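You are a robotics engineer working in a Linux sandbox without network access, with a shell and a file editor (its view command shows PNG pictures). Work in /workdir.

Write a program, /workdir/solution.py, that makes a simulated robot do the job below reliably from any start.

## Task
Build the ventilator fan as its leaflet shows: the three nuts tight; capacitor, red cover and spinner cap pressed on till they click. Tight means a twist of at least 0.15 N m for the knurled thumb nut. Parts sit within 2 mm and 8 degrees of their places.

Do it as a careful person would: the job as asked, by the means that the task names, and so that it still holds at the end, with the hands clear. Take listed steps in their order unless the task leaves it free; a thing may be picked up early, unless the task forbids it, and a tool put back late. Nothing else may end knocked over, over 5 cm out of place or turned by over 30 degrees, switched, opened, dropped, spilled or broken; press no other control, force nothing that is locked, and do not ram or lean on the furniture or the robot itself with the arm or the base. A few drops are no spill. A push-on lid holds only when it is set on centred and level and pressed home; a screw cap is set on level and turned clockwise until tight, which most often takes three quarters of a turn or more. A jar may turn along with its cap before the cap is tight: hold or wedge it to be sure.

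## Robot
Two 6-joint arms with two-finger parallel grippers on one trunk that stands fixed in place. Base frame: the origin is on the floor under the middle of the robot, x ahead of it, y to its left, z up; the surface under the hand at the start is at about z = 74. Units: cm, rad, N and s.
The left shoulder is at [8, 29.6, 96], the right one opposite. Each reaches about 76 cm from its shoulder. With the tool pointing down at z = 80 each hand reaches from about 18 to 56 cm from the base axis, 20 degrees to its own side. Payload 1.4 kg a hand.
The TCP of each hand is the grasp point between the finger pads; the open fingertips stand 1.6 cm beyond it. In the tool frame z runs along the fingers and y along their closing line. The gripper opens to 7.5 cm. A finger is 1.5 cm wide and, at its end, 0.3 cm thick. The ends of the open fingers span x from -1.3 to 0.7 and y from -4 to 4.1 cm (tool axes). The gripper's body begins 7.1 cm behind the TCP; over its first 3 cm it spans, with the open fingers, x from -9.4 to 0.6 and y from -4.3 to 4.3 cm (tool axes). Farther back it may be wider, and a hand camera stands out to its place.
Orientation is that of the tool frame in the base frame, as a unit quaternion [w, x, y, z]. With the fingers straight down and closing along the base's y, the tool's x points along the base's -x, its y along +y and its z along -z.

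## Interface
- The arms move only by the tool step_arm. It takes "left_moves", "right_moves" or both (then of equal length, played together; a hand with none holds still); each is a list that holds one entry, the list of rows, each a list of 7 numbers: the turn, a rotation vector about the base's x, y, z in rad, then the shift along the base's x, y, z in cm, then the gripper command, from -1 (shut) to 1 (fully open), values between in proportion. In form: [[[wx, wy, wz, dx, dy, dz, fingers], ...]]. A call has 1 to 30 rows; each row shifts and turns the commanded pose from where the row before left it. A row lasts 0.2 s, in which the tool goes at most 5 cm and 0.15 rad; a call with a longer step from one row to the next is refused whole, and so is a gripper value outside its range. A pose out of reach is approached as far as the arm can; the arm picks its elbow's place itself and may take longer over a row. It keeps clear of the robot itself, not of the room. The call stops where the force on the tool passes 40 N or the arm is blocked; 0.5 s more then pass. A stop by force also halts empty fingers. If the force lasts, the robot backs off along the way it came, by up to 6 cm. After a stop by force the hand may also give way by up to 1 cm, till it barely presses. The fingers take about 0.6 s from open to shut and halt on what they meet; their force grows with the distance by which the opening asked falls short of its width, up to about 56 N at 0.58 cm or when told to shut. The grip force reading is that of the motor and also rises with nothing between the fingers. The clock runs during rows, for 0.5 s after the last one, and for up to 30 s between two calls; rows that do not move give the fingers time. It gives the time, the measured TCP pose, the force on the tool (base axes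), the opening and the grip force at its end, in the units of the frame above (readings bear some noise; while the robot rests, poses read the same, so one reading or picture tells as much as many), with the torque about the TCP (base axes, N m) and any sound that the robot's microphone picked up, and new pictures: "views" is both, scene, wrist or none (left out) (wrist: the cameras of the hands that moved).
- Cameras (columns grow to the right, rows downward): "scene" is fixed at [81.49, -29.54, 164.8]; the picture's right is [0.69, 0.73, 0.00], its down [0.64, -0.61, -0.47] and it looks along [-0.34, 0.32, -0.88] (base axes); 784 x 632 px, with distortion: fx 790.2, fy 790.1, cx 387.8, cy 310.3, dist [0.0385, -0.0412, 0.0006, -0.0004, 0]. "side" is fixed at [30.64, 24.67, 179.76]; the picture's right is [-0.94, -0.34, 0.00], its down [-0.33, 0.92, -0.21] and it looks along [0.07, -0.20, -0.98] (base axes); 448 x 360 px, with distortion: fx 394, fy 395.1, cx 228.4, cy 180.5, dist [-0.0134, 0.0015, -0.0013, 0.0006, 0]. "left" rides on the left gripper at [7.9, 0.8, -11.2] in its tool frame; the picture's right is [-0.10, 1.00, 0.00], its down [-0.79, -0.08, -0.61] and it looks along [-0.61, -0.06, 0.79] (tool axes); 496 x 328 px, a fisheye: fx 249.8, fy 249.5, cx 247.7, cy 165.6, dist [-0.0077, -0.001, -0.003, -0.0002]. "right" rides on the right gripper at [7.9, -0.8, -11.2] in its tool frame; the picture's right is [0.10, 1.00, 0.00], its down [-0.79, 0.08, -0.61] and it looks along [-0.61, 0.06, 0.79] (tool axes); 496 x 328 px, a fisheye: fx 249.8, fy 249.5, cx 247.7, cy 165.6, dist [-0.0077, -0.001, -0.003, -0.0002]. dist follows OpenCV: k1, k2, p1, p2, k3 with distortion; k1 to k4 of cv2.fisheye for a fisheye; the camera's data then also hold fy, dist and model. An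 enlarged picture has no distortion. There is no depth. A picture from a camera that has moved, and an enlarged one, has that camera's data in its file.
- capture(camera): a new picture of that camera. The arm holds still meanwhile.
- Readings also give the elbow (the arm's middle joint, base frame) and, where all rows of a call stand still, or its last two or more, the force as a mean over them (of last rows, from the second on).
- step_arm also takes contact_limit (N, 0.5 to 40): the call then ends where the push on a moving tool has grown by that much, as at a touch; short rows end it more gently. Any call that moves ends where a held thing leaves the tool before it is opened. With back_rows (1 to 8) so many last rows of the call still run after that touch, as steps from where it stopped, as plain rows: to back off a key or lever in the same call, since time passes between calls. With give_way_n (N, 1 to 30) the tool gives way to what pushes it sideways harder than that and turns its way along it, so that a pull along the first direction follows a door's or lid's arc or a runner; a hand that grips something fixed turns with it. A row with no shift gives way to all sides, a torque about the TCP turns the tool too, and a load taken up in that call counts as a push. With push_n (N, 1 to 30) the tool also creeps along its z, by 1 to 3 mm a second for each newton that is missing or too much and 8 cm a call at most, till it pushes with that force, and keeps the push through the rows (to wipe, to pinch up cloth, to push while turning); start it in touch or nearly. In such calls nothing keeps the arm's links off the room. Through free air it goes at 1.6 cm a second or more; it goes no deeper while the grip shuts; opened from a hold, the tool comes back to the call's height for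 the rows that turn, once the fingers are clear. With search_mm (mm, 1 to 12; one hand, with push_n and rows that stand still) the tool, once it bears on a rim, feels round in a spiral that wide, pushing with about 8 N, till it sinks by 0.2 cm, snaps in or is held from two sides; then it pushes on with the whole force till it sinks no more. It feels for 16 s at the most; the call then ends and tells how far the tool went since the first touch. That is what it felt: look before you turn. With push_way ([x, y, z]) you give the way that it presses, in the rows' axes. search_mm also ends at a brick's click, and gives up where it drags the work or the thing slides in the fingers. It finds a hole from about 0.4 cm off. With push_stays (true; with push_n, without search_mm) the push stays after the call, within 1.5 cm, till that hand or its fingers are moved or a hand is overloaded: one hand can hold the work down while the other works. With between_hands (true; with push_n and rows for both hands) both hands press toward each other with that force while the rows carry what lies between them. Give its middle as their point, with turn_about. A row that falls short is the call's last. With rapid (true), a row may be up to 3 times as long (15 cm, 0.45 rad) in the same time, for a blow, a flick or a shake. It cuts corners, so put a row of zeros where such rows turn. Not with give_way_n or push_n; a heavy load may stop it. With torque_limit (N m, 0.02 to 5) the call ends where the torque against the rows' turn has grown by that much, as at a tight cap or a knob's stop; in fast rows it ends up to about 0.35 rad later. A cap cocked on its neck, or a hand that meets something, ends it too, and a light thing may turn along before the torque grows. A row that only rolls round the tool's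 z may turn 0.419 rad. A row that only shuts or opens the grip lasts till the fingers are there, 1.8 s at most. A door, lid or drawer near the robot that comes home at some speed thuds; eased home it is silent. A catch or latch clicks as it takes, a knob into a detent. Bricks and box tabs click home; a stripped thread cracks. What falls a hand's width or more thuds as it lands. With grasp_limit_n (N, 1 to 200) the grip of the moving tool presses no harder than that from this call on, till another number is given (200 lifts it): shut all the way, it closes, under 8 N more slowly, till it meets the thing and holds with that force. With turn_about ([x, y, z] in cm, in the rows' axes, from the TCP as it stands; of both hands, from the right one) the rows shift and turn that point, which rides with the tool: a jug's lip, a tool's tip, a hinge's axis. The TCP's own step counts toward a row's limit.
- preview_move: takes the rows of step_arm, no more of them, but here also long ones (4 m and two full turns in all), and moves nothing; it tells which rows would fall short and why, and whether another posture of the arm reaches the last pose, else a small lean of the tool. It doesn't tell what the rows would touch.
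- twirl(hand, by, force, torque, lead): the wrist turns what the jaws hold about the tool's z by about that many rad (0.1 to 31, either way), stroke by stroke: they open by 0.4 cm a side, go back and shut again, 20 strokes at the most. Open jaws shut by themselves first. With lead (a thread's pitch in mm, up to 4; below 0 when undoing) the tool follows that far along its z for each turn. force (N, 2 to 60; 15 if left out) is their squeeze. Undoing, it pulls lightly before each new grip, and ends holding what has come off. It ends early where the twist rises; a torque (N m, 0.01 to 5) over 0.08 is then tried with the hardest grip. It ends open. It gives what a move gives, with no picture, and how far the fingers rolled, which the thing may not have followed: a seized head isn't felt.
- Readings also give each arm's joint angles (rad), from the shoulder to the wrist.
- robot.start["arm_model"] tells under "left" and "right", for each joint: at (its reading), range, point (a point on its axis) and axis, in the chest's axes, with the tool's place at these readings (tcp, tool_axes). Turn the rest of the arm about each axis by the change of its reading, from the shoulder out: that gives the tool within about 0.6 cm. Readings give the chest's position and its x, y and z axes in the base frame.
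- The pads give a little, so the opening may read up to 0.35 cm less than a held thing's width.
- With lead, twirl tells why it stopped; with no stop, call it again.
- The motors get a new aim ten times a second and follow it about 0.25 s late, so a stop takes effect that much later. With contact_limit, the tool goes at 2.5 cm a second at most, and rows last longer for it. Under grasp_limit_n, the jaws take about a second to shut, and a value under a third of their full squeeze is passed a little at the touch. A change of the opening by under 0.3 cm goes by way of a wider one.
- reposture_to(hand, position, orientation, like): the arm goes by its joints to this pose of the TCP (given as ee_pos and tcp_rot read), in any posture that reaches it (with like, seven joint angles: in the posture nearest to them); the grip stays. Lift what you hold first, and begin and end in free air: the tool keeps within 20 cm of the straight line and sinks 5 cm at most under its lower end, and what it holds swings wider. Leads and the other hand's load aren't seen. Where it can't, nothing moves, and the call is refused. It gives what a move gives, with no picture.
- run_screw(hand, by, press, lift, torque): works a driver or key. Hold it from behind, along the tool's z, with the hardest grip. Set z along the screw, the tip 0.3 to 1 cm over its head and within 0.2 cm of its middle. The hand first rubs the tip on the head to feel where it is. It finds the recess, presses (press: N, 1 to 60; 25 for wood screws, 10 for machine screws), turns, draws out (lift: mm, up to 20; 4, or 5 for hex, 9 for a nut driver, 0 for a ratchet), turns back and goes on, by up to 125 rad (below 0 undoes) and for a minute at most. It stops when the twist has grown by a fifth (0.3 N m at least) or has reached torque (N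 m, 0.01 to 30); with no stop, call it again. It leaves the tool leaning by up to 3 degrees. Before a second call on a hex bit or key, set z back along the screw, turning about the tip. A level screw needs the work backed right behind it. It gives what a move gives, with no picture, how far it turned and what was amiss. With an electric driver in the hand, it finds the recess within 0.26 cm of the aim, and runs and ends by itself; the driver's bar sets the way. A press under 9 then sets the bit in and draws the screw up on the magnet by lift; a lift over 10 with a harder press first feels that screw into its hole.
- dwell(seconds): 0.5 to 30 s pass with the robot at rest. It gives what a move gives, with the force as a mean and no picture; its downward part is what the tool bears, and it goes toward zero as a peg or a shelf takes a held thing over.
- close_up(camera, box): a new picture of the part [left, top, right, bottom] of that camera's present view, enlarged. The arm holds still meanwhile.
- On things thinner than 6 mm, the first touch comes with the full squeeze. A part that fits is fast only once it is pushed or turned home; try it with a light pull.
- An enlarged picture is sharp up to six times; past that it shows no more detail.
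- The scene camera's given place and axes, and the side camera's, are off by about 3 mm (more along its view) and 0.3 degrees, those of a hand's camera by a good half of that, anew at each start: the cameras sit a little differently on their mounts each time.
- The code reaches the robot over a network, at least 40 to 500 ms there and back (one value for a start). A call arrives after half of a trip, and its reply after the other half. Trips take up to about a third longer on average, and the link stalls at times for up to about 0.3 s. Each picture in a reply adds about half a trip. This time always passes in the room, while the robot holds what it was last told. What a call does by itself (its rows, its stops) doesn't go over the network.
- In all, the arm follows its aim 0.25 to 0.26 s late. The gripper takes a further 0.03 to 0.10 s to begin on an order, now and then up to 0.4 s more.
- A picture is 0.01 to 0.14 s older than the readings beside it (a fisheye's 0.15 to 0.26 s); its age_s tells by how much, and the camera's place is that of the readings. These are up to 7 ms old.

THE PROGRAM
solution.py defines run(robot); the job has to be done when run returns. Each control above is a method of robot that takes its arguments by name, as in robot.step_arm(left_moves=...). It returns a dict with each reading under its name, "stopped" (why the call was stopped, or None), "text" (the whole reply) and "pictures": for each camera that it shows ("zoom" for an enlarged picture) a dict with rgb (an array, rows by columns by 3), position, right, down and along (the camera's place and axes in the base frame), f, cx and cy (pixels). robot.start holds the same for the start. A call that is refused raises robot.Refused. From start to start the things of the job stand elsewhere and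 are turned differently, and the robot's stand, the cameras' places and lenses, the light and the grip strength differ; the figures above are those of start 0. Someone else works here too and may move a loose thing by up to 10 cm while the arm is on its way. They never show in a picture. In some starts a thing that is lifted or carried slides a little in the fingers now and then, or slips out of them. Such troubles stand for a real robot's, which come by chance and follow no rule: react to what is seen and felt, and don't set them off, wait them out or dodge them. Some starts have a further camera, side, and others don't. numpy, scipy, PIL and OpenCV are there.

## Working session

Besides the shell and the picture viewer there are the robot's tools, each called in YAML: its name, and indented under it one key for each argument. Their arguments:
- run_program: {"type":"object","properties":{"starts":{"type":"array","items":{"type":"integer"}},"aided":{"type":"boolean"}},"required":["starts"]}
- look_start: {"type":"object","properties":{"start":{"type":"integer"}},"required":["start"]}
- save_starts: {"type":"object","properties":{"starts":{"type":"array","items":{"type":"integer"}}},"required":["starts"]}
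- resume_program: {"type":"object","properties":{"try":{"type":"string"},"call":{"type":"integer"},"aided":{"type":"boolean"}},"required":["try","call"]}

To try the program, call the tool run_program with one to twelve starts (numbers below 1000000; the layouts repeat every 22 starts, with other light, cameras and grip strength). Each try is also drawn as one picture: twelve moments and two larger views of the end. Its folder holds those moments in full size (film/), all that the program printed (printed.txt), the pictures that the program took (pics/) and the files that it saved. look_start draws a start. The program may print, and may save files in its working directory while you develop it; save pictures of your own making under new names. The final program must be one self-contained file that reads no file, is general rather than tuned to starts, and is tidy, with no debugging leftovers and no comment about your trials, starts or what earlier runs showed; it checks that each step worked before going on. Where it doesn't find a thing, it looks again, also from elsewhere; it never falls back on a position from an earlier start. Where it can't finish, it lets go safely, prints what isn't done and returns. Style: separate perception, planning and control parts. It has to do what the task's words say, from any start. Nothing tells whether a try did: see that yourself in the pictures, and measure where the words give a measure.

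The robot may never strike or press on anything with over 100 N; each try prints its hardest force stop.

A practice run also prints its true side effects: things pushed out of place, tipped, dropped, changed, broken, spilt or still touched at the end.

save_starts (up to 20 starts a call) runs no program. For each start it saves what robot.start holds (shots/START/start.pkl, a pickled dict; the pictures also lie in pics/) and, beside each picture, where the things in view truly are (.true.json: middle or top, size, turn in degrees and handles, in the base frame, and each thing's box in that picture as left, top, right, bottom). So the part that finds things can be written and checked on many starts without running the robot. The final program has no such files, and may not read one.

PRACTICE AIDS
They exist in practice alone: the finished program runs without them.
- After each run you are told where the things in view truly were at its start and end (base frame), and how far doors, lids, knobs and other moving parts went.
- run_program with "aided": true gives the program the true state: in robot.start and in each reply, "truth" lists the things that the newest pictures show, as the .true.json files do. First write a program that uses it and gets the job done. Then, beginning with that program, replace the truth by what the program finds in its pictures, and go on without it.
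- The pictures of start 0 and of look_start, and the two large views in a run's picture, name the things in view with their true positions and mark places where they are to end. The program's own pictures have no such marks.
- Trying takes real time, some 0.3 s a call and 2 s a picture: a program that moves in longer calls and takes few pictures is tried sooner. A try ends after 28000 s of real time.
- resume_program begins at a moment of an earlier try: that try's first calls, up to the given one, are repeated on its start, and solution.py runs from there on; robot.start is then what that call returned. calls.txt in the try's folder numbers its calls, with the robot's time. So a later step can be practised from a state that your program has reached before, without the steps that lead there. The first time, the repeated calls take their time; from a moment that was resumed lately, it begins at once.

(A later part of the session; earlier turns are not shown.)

```bash
cd /workdir; cat src/d_parts.py src/e_fitting.py
```

```text
# ======================================================================================
# Models: the fan's parts. Each has its origin in the middle of its underside
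# ======================================================================================

STUDS = [4.8 * np.array([np.cos(a), np.sin(a)]) for a in np.radians([-90, 30, 150])]
CLIP, HOLDER = (-6.2, -4.8), (5.8, -5.2)


def sleeve(bore, radius, low, high, colour, x=0.0, y=0.0, chamfer=0.0, **options):
    profile = [(bore, low), (radius, low), (radius, high), (bore, high)]
    if chamfer:
        profile[2:] = [(radius, high), (bore + chamfer, high), (bore, high - chamfer)]
    return Lathe(profile, colour, x, y, **options)


def ears(low, high, bore, colour):
    solids = []
    for x, y in STUDS:
        solids.append(sleeve(bore, 0.75, low, high, colour, x, y))
        solids.append(Box((1.2, 1.1, high - low), (0.8 * x, 0.8 * y, (low + high) / 2), colour,
                          np.arctan2(y, x), weight=0))
    return solids


class Kind:
    """What all things of one sort share.

    patch is what catches the eye: its colour, its width and the height of its middle. period is the turn
    about z after which they look the same (0 for any turn). bands are the places for the fingers: the
    width there, and from which height to which.
    """

    def __init__(self, name, solids, patch, period=0.0, bands=(), two_ended=False):
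        self.name, self.solids, self.patch = name, solids, patch
        self.period, self.bands, self.two_ended = period, bands, two_ended
        self.outline = Body(solids).outline()
        self.height, self.radius = self.outline[:, 2].max(), norm(self.outline[:, :2]).max()
        self.middle = EZ * self.height / 2
        self.cloud = np.vstack([solid.cloud() for solid in solids])


FRAME = Kind("frame", [
    Box((17, 15, 0.3), (0, 0, 0.55), "plate", bevel=0.08),
    Box((5.0, 1.6, 0.01), (0, 5.83, 0.705), "white"),
    Lathe([(2.75, 0.7), (3.34, 0.7), (3.34, 2.85), (3.03, 2.85), (3.03, 2.4), (2.75, 2.4)], "grey", blind=[0]),
    sleeve(1.54, 2.75, 0.7, 0.9, "grey", blind=[0, 1]),
    Lathe([(1.21, 0.7), (1.54, 0.7), (1.54, 1.79), (1.29, 1.79), (1.21, 1.71)], "grey", blind=[0, 1]),
    sleeve(0.58, 1.21, 0.7, 1.2, "grey", blind=[0, 1]),
    sleeve(1.28, 1.53, 0.7, 2.1, "black", *CLIP, chamfer=0.13),
    Box((3.18, 2.2, 0.97), (*HOLDER, 1.185), "brown", bevel=0.03),
    Box((2.48, 1.3, 0.01), (*HOLDER, 1.675), "brown"),
    *ears(0.7, 1.4, 0.0, "grey"),
    *(Lathe([(0, 1.4), (0.22, 1.4), (0.22, 6.55), (0.1, 6.7), (0, 6.7)], "steel", *stud) for stud in STUDS),
    sleeve(0, 0.5, 0, 0.4, "grey", weight=0),
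], ("grey", 6.7, 1.8), 2 * np.pi, [(6.7, 1.3, 2.85)])
BOARD = Kind("board", [
    Box((27.05, 16.25, 1.2), (0, 0, 0.6), "wood", bevel=0.1),
    sleeve(0.48, 1.58, 1.2, 2.05, "brown", 10.5),
    *(sleeve(0, 0.2, 1.2, 2.7, "steel", 5.1, y) for y in (-5.4, 0, 5.4)),
    *(sleeve(0, 0.22, 1.2, 1.7, "steel", *at) for at in ((-5.7, -5.4), (-5.7, 0), (-5.7, 5.4), (-0.3, 5.4))),
], ("wood", 20, 1.0), 2 * np.pi)
LEAFLET = Kind("leaflet", [
    Sheet([(0, -21, 0), (0, 21, 0), (15.3, 21, 25.7), (15.3, -21, 25.7), (0, -21, 0)], "white"),
    Sheet([(0, -21, 0), (19.5, -21, 0), (19.5, 21, 0), (0, 21, 0)], "white"),
], ("white", 35, 13), 2 * np.pi)
CAPACITOR = Kind("capacitor", [
    Lathe([(0, 0), (1.26, 0), (1.26, 2.1), (1.26, 3.9), (1.26, 4.83), (1.12, 5.0), (0, 5.0)],
          ["white", "blank", "print", "white", "white", "white", "white"], blind=[2, 3]),
], ("white", 3.2, 2.5), bands=[(2.5, 2.2, 4.8)])
FUSE = Kind("fuse carrier", [
    Box((2.4, 1.2, 2.0), (0, 0, 1.0), "blank", bevel=0.1),
    Box((1.7, 0.8, 0.1), (0, 0, 1.95), "print", weight=0),
], ("white", 2.2, 1.0), np.pi, [((2.4, 1.2), 0.85, 2.0)])
COVER = Kind("red cover", [
    Box((3.9, 2.9, 3.1), (0, 0, 1.55), "red", bevel=0.25),
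], ("red", 4.0, 1.55), np.pi, [((3.9, 2.9), 1.0, 2.9)])
TUBE = Kind("tube", [
    sleeve(0.27, 0.6, 0, 4.0, "black", chamfer=0.08),
], ("black", 2.0, 2.0), bands=[(1.2, 1.5, 4.0)], two_ended=True)
BEARING = Kind("bearing", [
    Lathe([(0.42, 0), (0.6, 0), (0.95, 0), (1.2, 0), (1.2, 0.75), (1.15, 0.8), (0.95, 0.8), (0.6, 0.8), (0.47, 0.8),
           (0.42, 0.75)], ["steel", "red", "steel", "steel", "steel", "steel", "red", "steel", "steel", "steel"]),
], ("red", 2.2, 0.7), bands=[(2.4, 0.3, 0.8)], two_ended=True)
STATOR = Kind("stator", [
    sleeve(1.75, 3.0, 0.78, 3.02, "steel"),
    Lathe([(1.9, 3.05), (2.6, 3.05), (2.61, 3.44), (2.5, 3.7), (2.25, 3.8), (2.0, 3.7), (1.89, 3.44)], "copper",
          smooth=range(7), blind=[0, 1]),
    sleeve(1.9, 2.6, 0, 0.75, "copper", weight=0),
], ("copper", 6.0, 3.2), bands=[(6.0, 1.6, 3.0)], two_ended=True)
ROTOR = Kind("rotor", [
    sleeve(0, 0.39, 0, 1.46, "steel", blind=[2]),
    sleeve(0, 1.636, 1.46, 3.47, "steel"),
    sleeve(0, 0.39, 3.47, 6.27, "steel"),
    Lathe([(0, 6.27), (0.288, 6.27), (0.288, 9.9), (0.2, 10), (0, 10)], "steel"),
], ("steel", 3.3, 2.5), bands=[(0.78, 4.7, 6.2), (0.58, 6.7, 9.8)])
SPACER = Kind("nylon spacer", [
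    sleeve(0.42, 0.75, 0, 1.0, "white", chamfer=0.06),
], ("white", 1.5, 0.5), bands=[(1.5, 0.25, 1.0)], two_ended=True)
SHIELD = Kind("end shield", [
    sleeve(1.2, 3.35, 0, 1.57, "grey", blind=[0, 3]),
    sleeve(0.57, 1.58, 1.57, 2.75, "grey", blind=[0]),
    *ears(1.25, 1.6, 0.28, "grey"),
], ("grey", 6.7, 1.3), 2 * np.pi / 3, [(3.16, 1.8, 2.75)])
NUT = Kind("nut", [
    Lathe([(0.26, 0), (0.7, 0), (0.7, 0.42), (1.09, 0.42), (1.09, 1.4), (0.26, 1.4)], "brass"),
], ("brass", 2.2, 0.9), bands=[(2.2, 0.45, 1.4)])
COLLAR = Kind("collar", [
    sleeve(0.315, 0.9, 0, 0.9, "orange", chamfer=0.05),
], ("orange", 1.8, 0.5), bands=[(1.8, 0.2, 0.9)], two_ended=True)
BLADE = [(1.3, -0.58, 0.25), (3.73, -1.73, 0.25), (4.95, -2.12, 0.25), (5.83, -1.6, 0.25), (6.2, 0, 0.7),
         (5.83, 1.6, 1.15), (4.95, 2.12, 1.15), (3.73, 1.73, 1.15), (1.3, 0.58, 1.15)]
PROPELLER = Kind("propeller", [
    Lathe([(0.31, 0), (1.49, 0), (1.49, 2.12), (1.41, 2.2), (0.31, 2.2)], "teal"),
    *(Sheet(carry(upright(0, 0, 0, k * 2 * np.pi / 5), BLADE), "teal") for k in range(5)),
], ("teal", 11.0, 0.9), 2 * np.pi / 5, [(3.0, 1.35, 2.2)])
CAP = Kind("spinner cap", [
    Lathe([(0, 0), (1.1, 0), (1.1, 1.1), (0.89, 1.55), (0.18, 1.98), (0, 1.98)], "white", smooth=[2, 3, 4]),
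], ("white", 2.2, 0.9), bands=[(2.2, 0.25, 1.1)])


class Thing(Body):
    """One thing in the room. error is how far off its place may be; fitted are the parts that it bears."""

    def __init__(self, kind, at, error=0.4):
        super().__init__(kind.solids, at)
        self.kind, self.error, self.fitted = kind, error, []

    @property
    def middle(self):
        return carry(self.at, self.kind.middle)

    @property
    def tilt(self):
        return angle_between(self.at[:3, 2], EZ)

    def outline(self):
        return carry(self.at, self.kind.outline)


class Step:
    """A part's place on the frame.

    gates are its heights where it meets what guides it in. lean is how far the hand may lean, short how
    far over its seat the fingers may leave it, and rim the opening at which they can press on its top.
    """

    def __init__(self, kind, place, gates, rim, period=0.0, lean=0.0, short=0.0, on_shaft=False, clicks=False):
        self.kind, self.place, self.gates = kind, pose(None, place), [gate - place[2] for gate in gates]
        self.rim, self.period, self.lean, self.short = rim, period, lean, short
        self.on_shaft, self.clicks = on_shaft, clicks
        self.thing = None


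def leaflet():
    foot, shoulder, tip = 1.13, 7.4, 11.13
    return [
        Step(CAPACITOR, (*CLIP, 0.8), [2.1], 0.6, clicks=True),
        Step(FUSE, (*HOLDER, 1.1), [1.67], 0.2, np.pi),
        Step(COVER, (*HOLDER, 0.7), [3.1, 1.67], 1.0, np.pi, clicks=True),
        *(Step(TUBE, (*stud, 1.4), [6.7], 0.7, short=0.5) for stud in STUDS),
        Step(BEARING, (0, 0, 1.2), [1.79], 1.5, short=0.5),
        Step(STATOR, (0, 0, 1.62), [2.85, 2.07], 4.3),
        Step(ROTOR, (0, 0, foot), [3.98, 3.2, 2.0], 1.4, lean=0.9),
        Step(SPACER, (0, 0, foot + 3.47), [tip, shoulder], 1.0, short=1.0, on_shaft=True),
        Step(BEARING, (0, 0, foot + 4.47), [tip, shoulder], 1.5, short=0.5, on_shaft=True),
        Step(SHIELD, (0, 0, 4.17), [tip - 1.4, 5.45], 2.0, 2 * np.pi / 3, on_shaft=True),
        *(Step(NUT, (*stud, 5.77), [6.7], 1.2) for stud in STUDS),
        Step(COLLAR, (0, 0, shoulder), [tip], 1.0, short=0.5, on_shaft=True),
        Step(PROPELLER, (0, 0, shoulder + 0.9), [tip], 1.6, on_shaft=True),
        Step(CAP, (0, 0, shoulder + 3.1), [tip], 0.2, on_shaft=True, clicks=True),
    ]


# ======================================================================================
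# Perception: pictures, and models fitted to their edges
# ======================================================================================

class View:
    """An undistorted picture and the pose of its camera (x right, y down, z along the view)."""

    def __init__(self, picture, at=None):
        self.rgb, self.f = picture["rgb"], picture["f"]
        self.centre = np.array([picture["cx"], picture["cy"]])
        self.size = np.array(self.rgb.shape[1::-1])
        self.at = camera_pose(picture) if at is None else at
        self.tensors = {}

    @property
    def eye(self):
        return self.at[:3, 3]

    def project(self, points):
        local = (np.asarray(points, float) - self.eye) @ self.at[:3, :3]
        return self.f * local[..., :2] / np.maximum(local[..., 2:], 1e-3) + self.centre

    def rays(self, pixels):
        flat = (np.asarray(pixels, float) - self.centre) / self.f
        return unit(flat @ self.at[:3, :2].T + self.at[:3, 2])

    def at_height(self, pixels, z):
        rays = self.rays(pixels)
        return self.eye + rays * ((z - self.eye[2]) / rays[..., 2:])

    def shows(self, pixels, margin=3):
        return ((pixels >= margin) & (pixels < self.size - 1 - margin)).all(-1)

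    def scale(self, point):
        """Pixels for each cm at a point."""
        return self.f / max((point - self.eye) @ self.at[:3, 2], 1.0)

    def around(self, pixel, half, most=np.inf):
        """The part of the view round a pixel, made smaller where it would be over so many pixels wide."""
        low = np.clip(np.round(pixel - half), 0, self.size - 32).astype(int)
        (left, top), (right, bottom) = low, np.maximum(pixel + half, low + 32).astype(int)
        scale = min(1.0, most / (2 * half))
        rgb = cv2.resize(self.rgb[top:bottom, left:right], None, fx=scale, fy=scale, interpolation=cv2.INTER_AREA)
        cx, cy = (self.centre - low + 0.5) * scale - 0.5
        return View({"rgb": rgb, "f": self.f * scale, "cx": cx, "cy": cy}, self.at)

    def tensor(self, blur):
        """The structure tensor of the colour gradients, and the brightness around."""
        if blur not in self.tensors:
            image = cv2.GaussianBlur(self.rgb.astype(np.float32), (0, 0), blur)
            grey = cv2.transform(image, np.full((1, 3), 1 / 3))
            image = cv2.transform(image, 1.8 * np.eye(3) - 0.8 / 3)
            gx, gy = (cv2.Sobel(image, cv2.CV_32F, *d, scale=blur / 8) for d in ((1, 0), (0, 1)))
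            products = [cv2.transform(p, np.full((1, 3), 1 / 3)) for p in (gx * gx, gx * gy, gy * gy)]
            self.tensors[blur] = cv2.merge(products + [cv2.GaussianBlur(grey, (0, 0), 2 * blur) + 24])
        return self.tensors[blur]

    def edge_strength(self, pixels, normals, blur):
        """The step in colour across the normals, and its worth from 0 to 1.

        pixels has one row of places for each normal.
        """
        pixels = pixels.astype(np.float32)
        xx, xy, yy, level = cv2.split(cv2.remap(self.tensor(blur), pixels, None, cv2.INTER_LINEAR))
        nx, ny = normals.astype(np.float32).T[..., None]
        across = xx * nx * nx + 2 * xy * nx * ny + yy * ny * ny
        step = np.sqrt(np.maximum(across - 4 * (xx + yy - across), 0))
        return step, step / (step + 0.07 * level + 1e-6)


def camera_pose(picture):
    axes = np.column_stack([picture["right"], picture["down"], picture["along"]])
    return pose(Rotation.from_matrix(axes).as_matrix(), picture["position"])


class Edges:
    """Points on the edges of a body that one view shows, in the body's own frame."""

    def __init__(self, view, body, others=(), pitch=6.0):
        self.view = view
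        spacing = pitch / view.scale(body.at[:3, 3])
        eye = carry(inverse(body.at), view.eye)
        found = [edge for solid in body.solids for edge in solid.edges(eye, spacing)]
        points, tangents, weights = (np.concatenate(column) for column in zip(*found))
        keep = weights > 0
        points, tangents, weights = points[keep], tangents[keep], weights[keep]
        world = carry(body.at, points)
        rays, lengths = unit(world - view.eye), norm(world - view.eye)
        keep = body.cast(view.eye, rays)[0] > lengths - 0.12
        whole = weights[keep].sum()
        keep &= view.shows(view.project(world))
        for other in others:
            keep[keep] = other.cast(view.eye, rays[keep])[0] > lengths[keep] - 0.12
        self.points, self.tangents, self.weights = points[keep], tangents[keep], weights[keep]
        self.share = self.weights.sum() / max(whole, 1e-9)

    def in_picture(self, at):
        world = carry(at, self.points)
        pixels = self.view.project(world)
        along = unit(self.view.project(world + 0.01 * self.tangents @ at[:3, :3].T) - pixels)
        return world, pixels, along[:, ::-1] * [1, -1]

    def match(self, at, reach):
        """For each point the offset to the likeliest edge along its normal, and that edge's worth."""
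        world, pixels, normals = self.in_picture(at)
        blur = 0.9 if reach < 5 else 1.6
        stride = max(1.0, reach / 8)
        offsets = np.arange(-int(2 * reach / stride) - 1, int(2 * reach / stride) + 2) * stride
        step, worth = self.view.edge_strength(pixels[:, None] + offsets[:, None] * normals[:, None], normals, blur)
        before, here, after = step[:, :-2], step[:, 1:-1], step[:, 2:]
        worth = worth[:, 1:-1] * ((here >= before) & (here > after))
        best = (worth * np.exp(-0.5 * (offsets[1:-1] / reach) ** 2)).argmax(1)
        pick = np.arange(len(best)), best
        bend = np.minimum(before[pick] - 2 * here[pick] + after[pick], -1e-9)
        fraction = np.clip(0.5 * (before[pick] - after[pick]) / bend, -0.5, 0.5)
        return world, normals, offsets[1:-1][best] + stride * fraction, worth[pick]

    def score(self, at, tolerance=1.5):
        """From 0 to 1: how well the picture bears the edges out."""
        if not len(self.points):
            return 0.0
        _, _, offsets, worth = self.match(at, tolerance)
        return float((self.weights * worth * np.exp(-0.5 * (offsets / tolerance) ** 2)).sum() / self.weights.sum())

    def best_shifts(self, at, reach, count=1):
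        """The shifts in the picture, up to reach pixels, at which the edges fit best."""
        _, pixels, normals = self.in_picture(at)
        some = slice(None, None, max(1, len(pixels) // 160))
        pixels, normals, weights = pixels[some], normals[some], self.weights[some]
        steps = np.arange(-int(reach / 3), int(reach / 3) + 1) * 3.0
        shifts = np.stack(np.meshgrid(steps, steps), -1).reshape(-1, 2)
        scores = weights @ self.view.edge_strength(pixels[:, None] + shifts, normals, 1.6)[1] / weights.sum()
        found = []
        for _ in range(count):
            best = scores.argmax()
            found.append((scores[best], shifts[best]))
            scores[norm(shifts - shifts[best]) < 8] = -1
        return found


class Fit:
    def __init__(self, at, score, share, spread):
        self.at, self.score, self.share, self.spread = at, score, share, spread


def fit_pose(view, body, spread, others=(), reach=8.0):
    """Moves a body till its edges lie on those of the picture, no farther than its spread makes likely."""
    at, stiffness = body.at, np.linalg.inv(spread)
    radii = [radius for radius in reach * 0.7 ** np.arange(12) if radius > 1.6] + [1.5, 1.5]
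    for step, radius in enumerate(radii):
        if step in (0, len(radii) // 2):
            edges = Edges(view, Body(body.solids, at), others)
            if len(edges.points) < 6:
                return Fit(at, 0.0, 0.0, spread)
        world, normals, offsets, worth = edges.match(at, radius)
        local = (world - view.eye) @ view.at[:3, :3]
        depth = local[:, 2:]
        slopes = np.hstack([normals, -(normals * local[:, :2]).sum(1, keepdims=True) / depth])
        slopes = slopes * view.f / depth @ view.at[:3, :3].T
        slopes = np.hstack([slopes, np.cross(world - at[:3, 3], slopes)])
        away, move = offset_between(body.at, at), np.zeros(6)
        for _ in range(4):
            misses = (offsets - slopes @ move) / (0.6 * radius)
            trust = edges.weights * worth ** 2 / (1 + misses ** 2) ** 2 / (2 + radius ** 2)
            system = slopes.T * trust @ slopes + stiffness
            move = np.linalg.solve(system, slopes.T @ (trust * offsets) - stiffness @ away)
        at = nudged(at, move)
    return Fit(at, edges.score(at), edges.share, np.linalg.inv(system))


def search_pose(view, body, spread, others=()):
    """As fit_pose, for a body that may appear many pixels off."""
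    edges = Edges(view, body, others)
    if len(edges.points) < 8:
        return Fit(body.at, 0.0, 0.0, spread)
    middle = carry(body.at, edges.points.mean(0))
    moves = np.vstack([np.eye(3), np.cross(np.eye(3), middle - body.at[:3, 3])])
    slopes = (view.project(middle + 0.01 * moves) - view.project(middle)).T / 0.01
    in_picture = slopes @ spread @ slopes.T
    reach = np.clip(3 * np.sqrt(np.linalg.eigvalsh(in_picture)[-1]), 9, 130)
    starts = [nudged(body.at, spread @ slopes.T @ np.linalg.solve(in_picture, shift))
              for _, shift in edges.best_shifts(body.at, reach, 3)]
    fits = [fit_pose(view, Body(body.solids, start), spread, others) for start in starts]
    return max(fits, key=lambda fit: fit.score * min(1, fit.share / edges.share))
```

```bash
cd /workdir; cat src/f_calibration.py src/g_finding.py
```

```text
# ======================================================================================
# Perception: where a hand truly is
# ======================================================================================

class Calibration:
    """Learns from the hand's pictures how the true hand lies off its readings (a Kalman filter).

    The state: joint offsets, sag of the level joints, the base's error, the camera mount's error,
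    and the error in the pose of the thing last seen.
    """

    OFFSETS, SAG, BASE, MOUNT, THING = slice(0, 6), slice(6, 9), slice(9, 15), slice(15, 21), slice(21, 27)

    def __init__(self, linkage, mount):
        self.linkage, self.mount = linkage, mount
        self.state = np.zeros(27)
        self.state[self.SAG] = 0.002
        self.spread = np.diag(np.square([0.05] * 6 + [0.0015] * 3 + [0.6, 0.6, 0.15] + [0.002] * 3
                                        + [0.15] * 3 + [0.003] * 3 + [1] * 6))
        self.last_seen = None

    def _bent(self, q, state):
        return state[self.OFFSETS] + np.r_[0, state[self.SAG] * self.linkage.loads(q), 0, 0]

    def _stand(self, state):
        return nudged(pose(None, self.linkage.base), state[self.BASE]) @ pose(None, -self.linkage.base)

    def tool(self, q, state=None):
        state = self.state if state is None else state
        return self._stand(state) @ self.linkage.tool(q + self._bent(q, state))

    def lens(self, state=None):
        """The camera's pose in the tool's frame."""
        return nudged(self.mount, (self.state if state is None else state)[self.MOUNT])

    def readings(self, tool, margin=0.02):
        """The joint readings at which the true tool has a pose; None if it is out of reach."""
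        true = self.linkage.joints(inverse(self._stand(self.state)) @ tool)
        if true is None or limit_margin(true) < margin:
            return None
        q = true - self._bent(true - self.state[self.OFFSETS], self.state)
        return q if limit_margin(q) >= margin else None

    def _as_seen(self, q, state):
        """The last seen thing's pose from the camera."""
        return inverse(self.tool(q, state) @ self.lens(state)) @ nudged(self.last_seen, state[self.THING])

    def _slopes(self, q, state, camera):
        here = camera @ self._as_seen(q, state)
        return here, np.column_stack([offset_between(here, camera @ self._as_seen(q, state + 1e-5 * step)) / 1e-5
                                      for step in np.eye(len(state))])

    def regard(self, at, spread):
        """Makes a thing the subject of the next pictures."""
        self.last_seen, self.state[self.THING] = at, 0
        self.spread[self.THING], self.spread[:, self.THING] = 0, 0
        self.spread[self.THING, self.THING] = spread

    def expect(self, q, noise):
        """The camera's pose, where the subject should appear, and the spread of that."""
        camera = self.tool(q) @ self.lens()
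        here, slopes = self._slopes(q, self.state, camera)
        return camera, here, slopes @ self.spread @ slopes.T + noise

    def learn(self, q, camera, fit, noise):
        """Takes in where the subject did appear, and gives its pose."""
        state = self.state
        for _ in range(3):
            here, slopes = self._slopes(q, state, camera)
            expected = slopes @ self.spread @ slopes.T + noise
            gain = self.spread @ slopes.T @ np.linalg.inv(expected)
            state = self.state + gain @ (offset_between(here, fit.at) + slopes @ (state - self.state))
        kept = np.eye(len(state)) - gain @ slopes
        self.state, self.spread = state, kept @ self.spread @ kept.T + gain @ (noise + fit.spread) @ gain.T
        return nudged(self.last_seen, state[self.THING])


def resting_spread(thing):
    """How a thing at rest may lie off its pose."""
    error, spin = thing.error, 0.3 * thing.error if thing.kind.period else 1e-3
    if thing.tilt < 0.1:
        return spread_of([error, error, 0.06], [0.002, 0.002, spin / max(1, thing.kind.radius / 2)])
    pivot = thing.middle - thing.at[:3, 3]
    if abs(thing.tilt - np.pi / 2) < 0.1:
        return spread_of([error, error, 0.08], [0.02, 0.02, 0.15], pivot=pivot)
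    return spread_of([error, error, 0.25], 0.2, pivot=pivot)


def model_noise(thing, eye):
    """The error that a model's own flaws leave in a fitted pose."""
    sight = thing.middle - eye
    flaw = 0.015 / max(thing.kind.radius, thing.kind.height / 3)
    axes = rot(swing(EZ, unit(sight)))
    return spread_of([0.02, 0.02, flaw * norm(sight)], flaw, axes, thing.middle - thing.at[:3, 3])


def locate(calibration, shot, thing, opening, others, again=False):
    """Corrects a thing's pose, and the calibration, from a hand's picture. It tells whether the thing is there."""
    picture, q = shot
    if not again:
        calibration.regard(thing.at, resting_spread(thing))
    noise = model_noise(thing, picture["position"]) + again * spread_of(0.06, 0.002)
    camera, expected, spread = calibration.expect(q, noise)
    others = [gripper_body(calibration.tool(q), opening), *others]
    fit = search_pose(View(picture, camera), Body(thing.solids, expected), spread, others)
    offset = offset_between(expected, fit.at)
    if fit.score < 0.2 or fit.share < 0.15 or offset @ np.linalg.solve(spread, offset) > 40:
        return False
    thing.at, thing.error = calibration.learn(q, camera, fit, noise), 0.25
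    return True


def sight(calibration, shot, body, spread, opening, others):
    """Fits a body to a hand's picture and leaves the calibration as it is."""
    picture, q = shot
    tool = calibration.tool(q)
    return search_pose(View(picture, tool @ calibration.lens()), body, spread, [gripper_body(tool, opening), *others])


def locate_held(calibration, shot, thing, hold, opening, others):
    """The tool's pose in the frame of the thing that it holds; None if the picture does not show it."""
    tool = calibration.tool(shot[1])
    expected = tool @ inverse(hold)
    pinch = carry(tool, EZ) - expected[:3, 3]
    spread = spread_of([0.15, 0.1, 0.15], [0.01, 0.06, 0.01], tool[:3, :3], pinch)
    fit = sight(calibration, shot, Body(thing.solids, expected), spread, opening, others)
    return inverse(fit.at) @ tool if fit.score > 0.17 else None


# ======================================================================================
# Perception: finding things anywhere in a picture
# ======================================================================================

WORKPLACE = np.array([[17.0, -49.0], [82.0, 52.0]])

# For each material its brightness, redness and blueness against the table's, and how far they vary.
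# Some have a second look: in glare, or where they mirror the board.
GLARE = (0.9, 0.06, 0.06), (0.2, 0.09, 0.09)
PALETTE = {
    "table": [((0.0, 0.005, 0.0), (0.2, 0.03, 0.03))],
    "plate": [((0.22, 0.0, 0.03), (0.3, 0.035, 0.03))],
    "wood": [((0.1, 0.36, -0.33), (0.35, 0.07, 0.09))],
    "grey": [((0.45, 0.1, 0.05), (0.35, 0.03, 0.035)), GLARE],
    "steel": [((0.05, 0.11, 0.03), (0.5, 0.04, 0.05)), ((0.1, 0.2, -0.05), (0.3, 0.04, 0.05)), GLARE],
    "white": [((0.65, 0.12, 0.02), (0.33, 0.045, 0.055)), GLARE],
    "black": [((-0.9, 0.1, 0.03), (0.3, 0.08, 0.08)), ((-0.65, 0.3, -0.13), (0.22, 0.07, 0.08))],
    "brown": [((-0.45, 0.3, -0.04), (0.35, 0.08, 0.08))],
    "red": [((-0.15, 1.05, 0.03), (0.4, 0.33, 0.09))],
    "copper": [((-0.15, 0.62, -0.45), (0.4, 0.13, 0.17))],
    "orange": [((-0.05, 0.66, -0.68), (0.4, 0.1, 0.18))],
    "brass": [((-0.2, 0.3, -0.77), (0.4, 0.07, 0.17))],
    "teal": [((0.12, -0.62, 0.13), (0.35, 0.18, 0.06))],
}


def stitched(whole, tiles, zoom=2.7):
    """One enlarged picture from tiles, each brought to the exposure of the whole picture."""
    size = tuple(int(zoom * side) for side in whole["rgb"].shape[1::-1])
    result = {**whole, "rgb": np.zeros((size[1], size[0], 3), np.uint8)}
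    result.update({key: zoom * whole[key] for key in ("f", "cx", "cy")})
    for tile in tiles:
        def mapping(target):
            scale = target["f"] / tile["f"]
            return np.array([[scale, 0, target["cx"] - scale * tile["cx"]],
                             [0, scale, target["cy"] - scale * tile["cy"]]])
        same = cv2.warpAffine(whole["rgb"], mapping(whole), tile["rgb"].shape[1::-1], flags=cv2.WARP_INVERSE_MAP)
        pair = np.array([image[::6, ::6].reshape(-1, 3) for image in (same, tile["rgb"])], float)
        pair = pair[:, ((pair > 25) & (pair < 235)).all((0, 2))]
        gain = np.median(pair[0] / pair[1], 0) if pair.size else np.ones(3)
        cv2.warpAffine(cv2.transform(tile["rgb"], np.diag(gain)), mapping(result), size, result["rgb"],
                       cv2.INTER_LINEAR, cv2.BORDER_TRANSPARENT)
    return result


def in_workplace(points):
    return ((points[..., :2] > WORKPLACE[0]) & (points[..., :2] < WORKPLACE[1])).all(-1)


def pixel_grid(low, high, count):
    return np.stack(np.meshgrid(*np.linspace(low, high, count).T), -1).reshape(-1, 2)


def attitudes(kind, tilts):
    """The turns that a thing may have at these tilts, in steps fine enough for a fit to start from."""
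    stride = np.clip(0.6 / max(kind.radius, kind.height / 2), 0.1, 0.5)
    for tilt in tilts:
        if tilt % 180 == 0:
            spins, yaws = [0], np.arange(0, max(kind.period, stride), stride)
        else:
            spins, yaws = [0, np.pi / 2] if kind.period else [0], np.arange(0, 2 * np.pi, stride)
        if tilt <= 90 or not kind.two_ended:
            for spin, yaw in itertools.product(spins, yaws):
                yield rot(yaw * EZ) @ rot(np.radians(tilt) * EX) @ rot(spin * EZ)


class Finder:
    """Looks for things in one view: first for patches of their colour, then for their edges."""

    def __init__(self, view, room, hiding=()):
        self.view, self.room, self.hiding = view, room, list(hiding)
        self.scale = view.scale(view.at_height(view.size / 2, TABLE))
        self.shrink = min(1.0, 9 / self.scale)
        small = cv2.resize(view.rgb, None, fx=self.shrink, fy=self.shrink, interpolation=cv2.INTER_AREA)
        self.hues = cv2.transform(np.log(small + np.float32(12)), np.array([[1 / 3] * 3, [1, -1, 0], [0, -1, 1]]))
        self.hues -= self.table_hue()
        self.hues[..., 0] -= self.lighting()
        self.likeness = functools.cache(self._likeness)

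    def sample(self, image, pixels):
        places = np.clip((pixels + 0.5) * self.shrink, 0, np.array(image.shape[1::-1]) - 1).astype(int)
        return image[places[:, 1], places[:, 0]]

    def known(self, rays):
        """Distance along each ray to the known thing that it meets first, and the colour there."""
        depth, colours = np.full(len(rays), np.inf), np.full(len(rays), "table", object)
        for body in self.room.things + self.hiding:
            distance, colour = body.cast(self.view.eye, rays)
            nearer = distance < depth
            depth[nearer], colours[nearer] = distance[nearer], colour[nearer]
        return depth, colours

    def table_hue(self):
        pixels = pixel_grid([0, 0], self.view.size - 1, 70)
        x, y, _ = self.view.at_height(pixels, TABLE).T
        colours = self.known(self.view.rays(pixels))[1]
        plain = np.isin(colours, ["table", "plate", "wood"])
        inner = plain & (x > 24) & (x < 68) & (np.abs(y) < 40)
        chosen = inner if inner.sum() > 200 else plain
        hues = self.sample(self.hues, pixels[chosen]) - [PALETTE[colour][0][0] for colour in colours[chosen]]
        typical = np.abs(hues - np.median(hues, 0))[:, 1:].max(1)
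        return np.median(hues[typical <= np.median(typical)], 0)

    def lighting(self):
        """How much brighter than elsewhere the table is round each pixel."""
        coarse = cv2.resize(self.hues, None, fx=0.125, fy=0.125, interpolation=cv2.INTER_NEAREST)
        table = np.float32((np.abs(coarse) < [0.7, 0.05, 0.04]).all(-1))
        total, weight = (cv2.GaussianBlur(image, (0, 0), 3.0) for image in (table * coarse[..., 0], table))
        return cv2.resize(total / (weight + 0.02), self.hues.shape[1::-1])

    def _likeness(self, colour):
        """From 0 to 1 for each pixel: how much it looks like a material."""
        if colour in ("print", "blank"):
            white = cv2.morphologyEx(self.likeness("white"), cv2.MORPH_CLOSE, np.ones((5, 5)))
            ink = cv2.morphologyEx(self.hues[..., 0], cv2.MORPH_BLACKHAT, np.ones((5, 5))) > 0.12
            inked = np.minimum(6 * cv2.GaussianBlur(cv2.erode(white, np.ones((3, 3))) * ink, (0, 0), 2.0), 1)
            return white * (0.3 + 0.7 * (inked if colour == "print" else 1 - inked))
        misses = np.min([np.square((self.hues - middle) / tolerance).sum(-1)
                         for middle, tolerance in np.float32(PALETTE[colour])], 0)
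        likeness = 1 / (1 + (misses / 5) ** 3)
        return likeness if colour in ("table", "plate") else likeness * (1 - self.likeness("table"))

    def patches(self, kind, count):
        """The pixels at which the patches most like a kind's lie."""
        colour, width, height = kind.patch
        coarse = min(1.0, 8 / (width * self.scale * self.shrink))
        likeness = cv2.resize(self.likeness(colour), None, fx=coarse, fy=coarse, interpolation=cv2.INTER_AREA)
        size = width * self.scale * self.shrink * coarse
        blobs = cv2.GaussianBlur(likeness, (0, 0), 0.33 * size) - cv2.GaussianBlur(likeness, (0, 0), 0.8 * size)
        rows, columns = np.nonzero((blobs >= cv2.dilate(blobs, np.ones((5, 5)))) & (blobs > 0.04))
        pixels = (np.stack([columns, rows], 1)[np.argsort(-blobs[rows, columns])] + 0.5) / (coarse * self.shrink) - 0.5
        pixels = pixels[in_workplace(self.view.at_height(pixels, TABLE + height))]
        return [pixel for pixel in pixels if not self.explained(pixel, kind) and self.on_table(pixel, width)][:count]

    def explained(self, pixel, kind):
        """Whether most of a patch's colour belongs to things that are known already."""
        colour, width, _ = kind.patch
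        pixels = pixel_grid(pixel - 0.45 * width * self.scale, pixel + 0.45 * width * self.scale, 7)
        likeness = self.sample(self.likeness(colour), pixels)
        colours = self.known(self.view.rays(pixels))[1]
        return likeness @ np.isin(colours, ["table", "wood", "plate", "brown"]) < 0.4 * likeness.sum()

    def on_table(self, pixel, width):
        """Whether a patch has the table or the board round it, as the leaflet's drawings have not."""
        angles = np.linspace(0, 2 * np.pi, 40)[:, None]
        ring = pixel + (0.6 * width + 1.5) * self.scale * np.hstack([np.cos(angles), np.sin(angles)])
        return np.max([self.sample(self.likeness(colour), ring) for colour in ("table", "wood", "plate")], 0).mean() > 0.25

    def colour_score(self, thing):
        """From 0 to 1: how well the picture shows the colours that a thing would have."""
        corners = self.view.project(thing.outline())
        pixels = pixel_grid(corners.min(0), corners.max(0), 22)
        pixels = pixels[self.view.shows(pixels)]
        rays = self.view.rays(pixels)
        depth, colours = thing.cast(self.view.eye, rays)
        colours[depth >= self.known(rays)[0]] = ""
        shown = [(self.sample(self.likeness(colour), pixels[colours == colour])) for colour in set(colours) - {""}]
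        return sum(v.mean() * len(v) ** 0.5 for v in shown) / (sum(len(v) ** 0.5 for v in shown) + 1e-9)

    def starts(self, kind, pixel, turn):
        """The poses with this turn in which a thing would rest with its patch at a pixel."""
        patch, foot = turn[:, 2] * kind.patch[2], (kind.outline @ turn[2]).min()
        for level in {self.room.support(self.view.at_height(pixel, TABLE + z)) for z in (0, 2, 4)}:
            yield pose(turn, self.view.at_height(pixel, level - foot + patch[2]) - patch)

    def steadiness(self, thing):
        """From 0 to 1: how likely a thing is to lie so. It needs something under it, and room."""
        corners = thing.outline()
        lowest = corners[corners[:, 2] < corners[:, 2].min() + 0.15].mean(0)
        gap = min([other.distance(np.vstack([corners, thing.middle])).min() for other in self.room.things] + [9])
        if abs(self.room.support(lowest) - lowest[2]) > 0.45 or gap < -0.4:
            return 0.0
        if thing.tilt < 0.1:
            return 1.0
        propped = gap < 0.3 and lowest[2] < TABLE + 0.4 and thing.kind.height < 2 * thing.kind.radius
        return 0.8 if abs(thing.tilt - np.pi / 2) < 0.12 else 0.7 if propped or thing.tilt > 3.04 else 0.5

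    def best_pose(self, kind, pixel, tilts):
        """The likeliest pose of a thing at a patch, and its merit."""
        scale = self.view.scale(self.view.at_height(pixel, TABLE))
        leeway = 0.5 + 0.15 * max(kind.patch[1], 1.5 * kind.height)
        view = self.view.around(pixel, (np.hypot(kind.radius, kind.height) + 0.5 + leeway) * scale, 360)
        reach = leeway * scale * view.f / self.view.f
        others = [body for body in self.room.things if self.near(body, pixel, kind)] + self.hiding
        guesses = []
        for turn in attitudes(kind, tilts):
            for at in self.starts(kind, pixel, turn):
                edges = Edges(view, Body(kind.solids, at), others)
                if len(edges.points) > 8:
                    (score, shift), = edges.best_shifts(at, reach)
                    middle = carry(at, kind.middle)
                    at = shifted(at, view.at_height(view.project(middle) + shift, middle[2]) - middle)
                    guesses.append((score * edges.share ** 0.3, Thing(kind, at, 0.5)))
        guesses = sorted(guesses, key=lambda guess: -guess[0])[:24]
        guesses = sorted(guesses, key=lambda guess: -guess[0] * self.colour_score(guess[1]))
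        best, best_merit = None, 0.0
        for _, thing in guesses[:3 if len(tilts) == 1 else 6]:
            for radius in (8, 3):
                fit = fit_pose(view, thing, resting_spread(thing), others, radius)
                thing.at = fit.at
            merit = fit.score * fit.share ** 0.3 * self.colour_score(thing) * self.steadiness(thing)
            if merit > best_merit:
                best, best_merit = thing, merit
        return best, best_merit

    def near(self, thing, pixel, kind):
        away = thing.middle - self.view.eye
        size = sum(np.hypot(k.radius, k.height) for k in (kind, thing.kind))
        return norm(np.cross(away, self.view.rays(pixel))) < size

    def find_leaflet(self, board):
        """The leaflet stands behind the board and to its right; its drawings must not be taken for parts."""
        at = shifted(upright(*board.at[:2, 3], TABLE), (21, -24, 0))
        view = self.view.around(self.view.project(carry(at, LEAFLET.middle)), 45 * self.scale, 500)
        fit = search_pose(view, Body(LEAFLET.solids, at), spread_of([2.5, 3.5, 0.05], [0.002, 0.002, 0.03]))
        self.room.things.append(Thing(LEAFLET, fit.at if fit.score > 0.2 else at))
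        self.room.things[-1].merit = fit.score

    def find(self, wanted, tilts, least, spare):
        """Adds to the room those of the wanted kinds that show with at least this merit."""
        finds = [(*self.best_pose(kind, pixel, tilts), pixel) for kind in dict.fromkeys(wanted)
                 for pixel in self.patches(kind, wanted.count(kind) + spare)]
        wanted = list(wanted)
        for thing, merit, pixel in sorted(finds, key=lambda find: -find[1]):
            if merit > least and thing.kind in wanted and not self.explained(pixel, thing.kind) and self.steadiness(thing):
                wanted.remove(thing.kind)
                thing.merit = merit
                self.room.things.append(thing)
        self.log = finds
```

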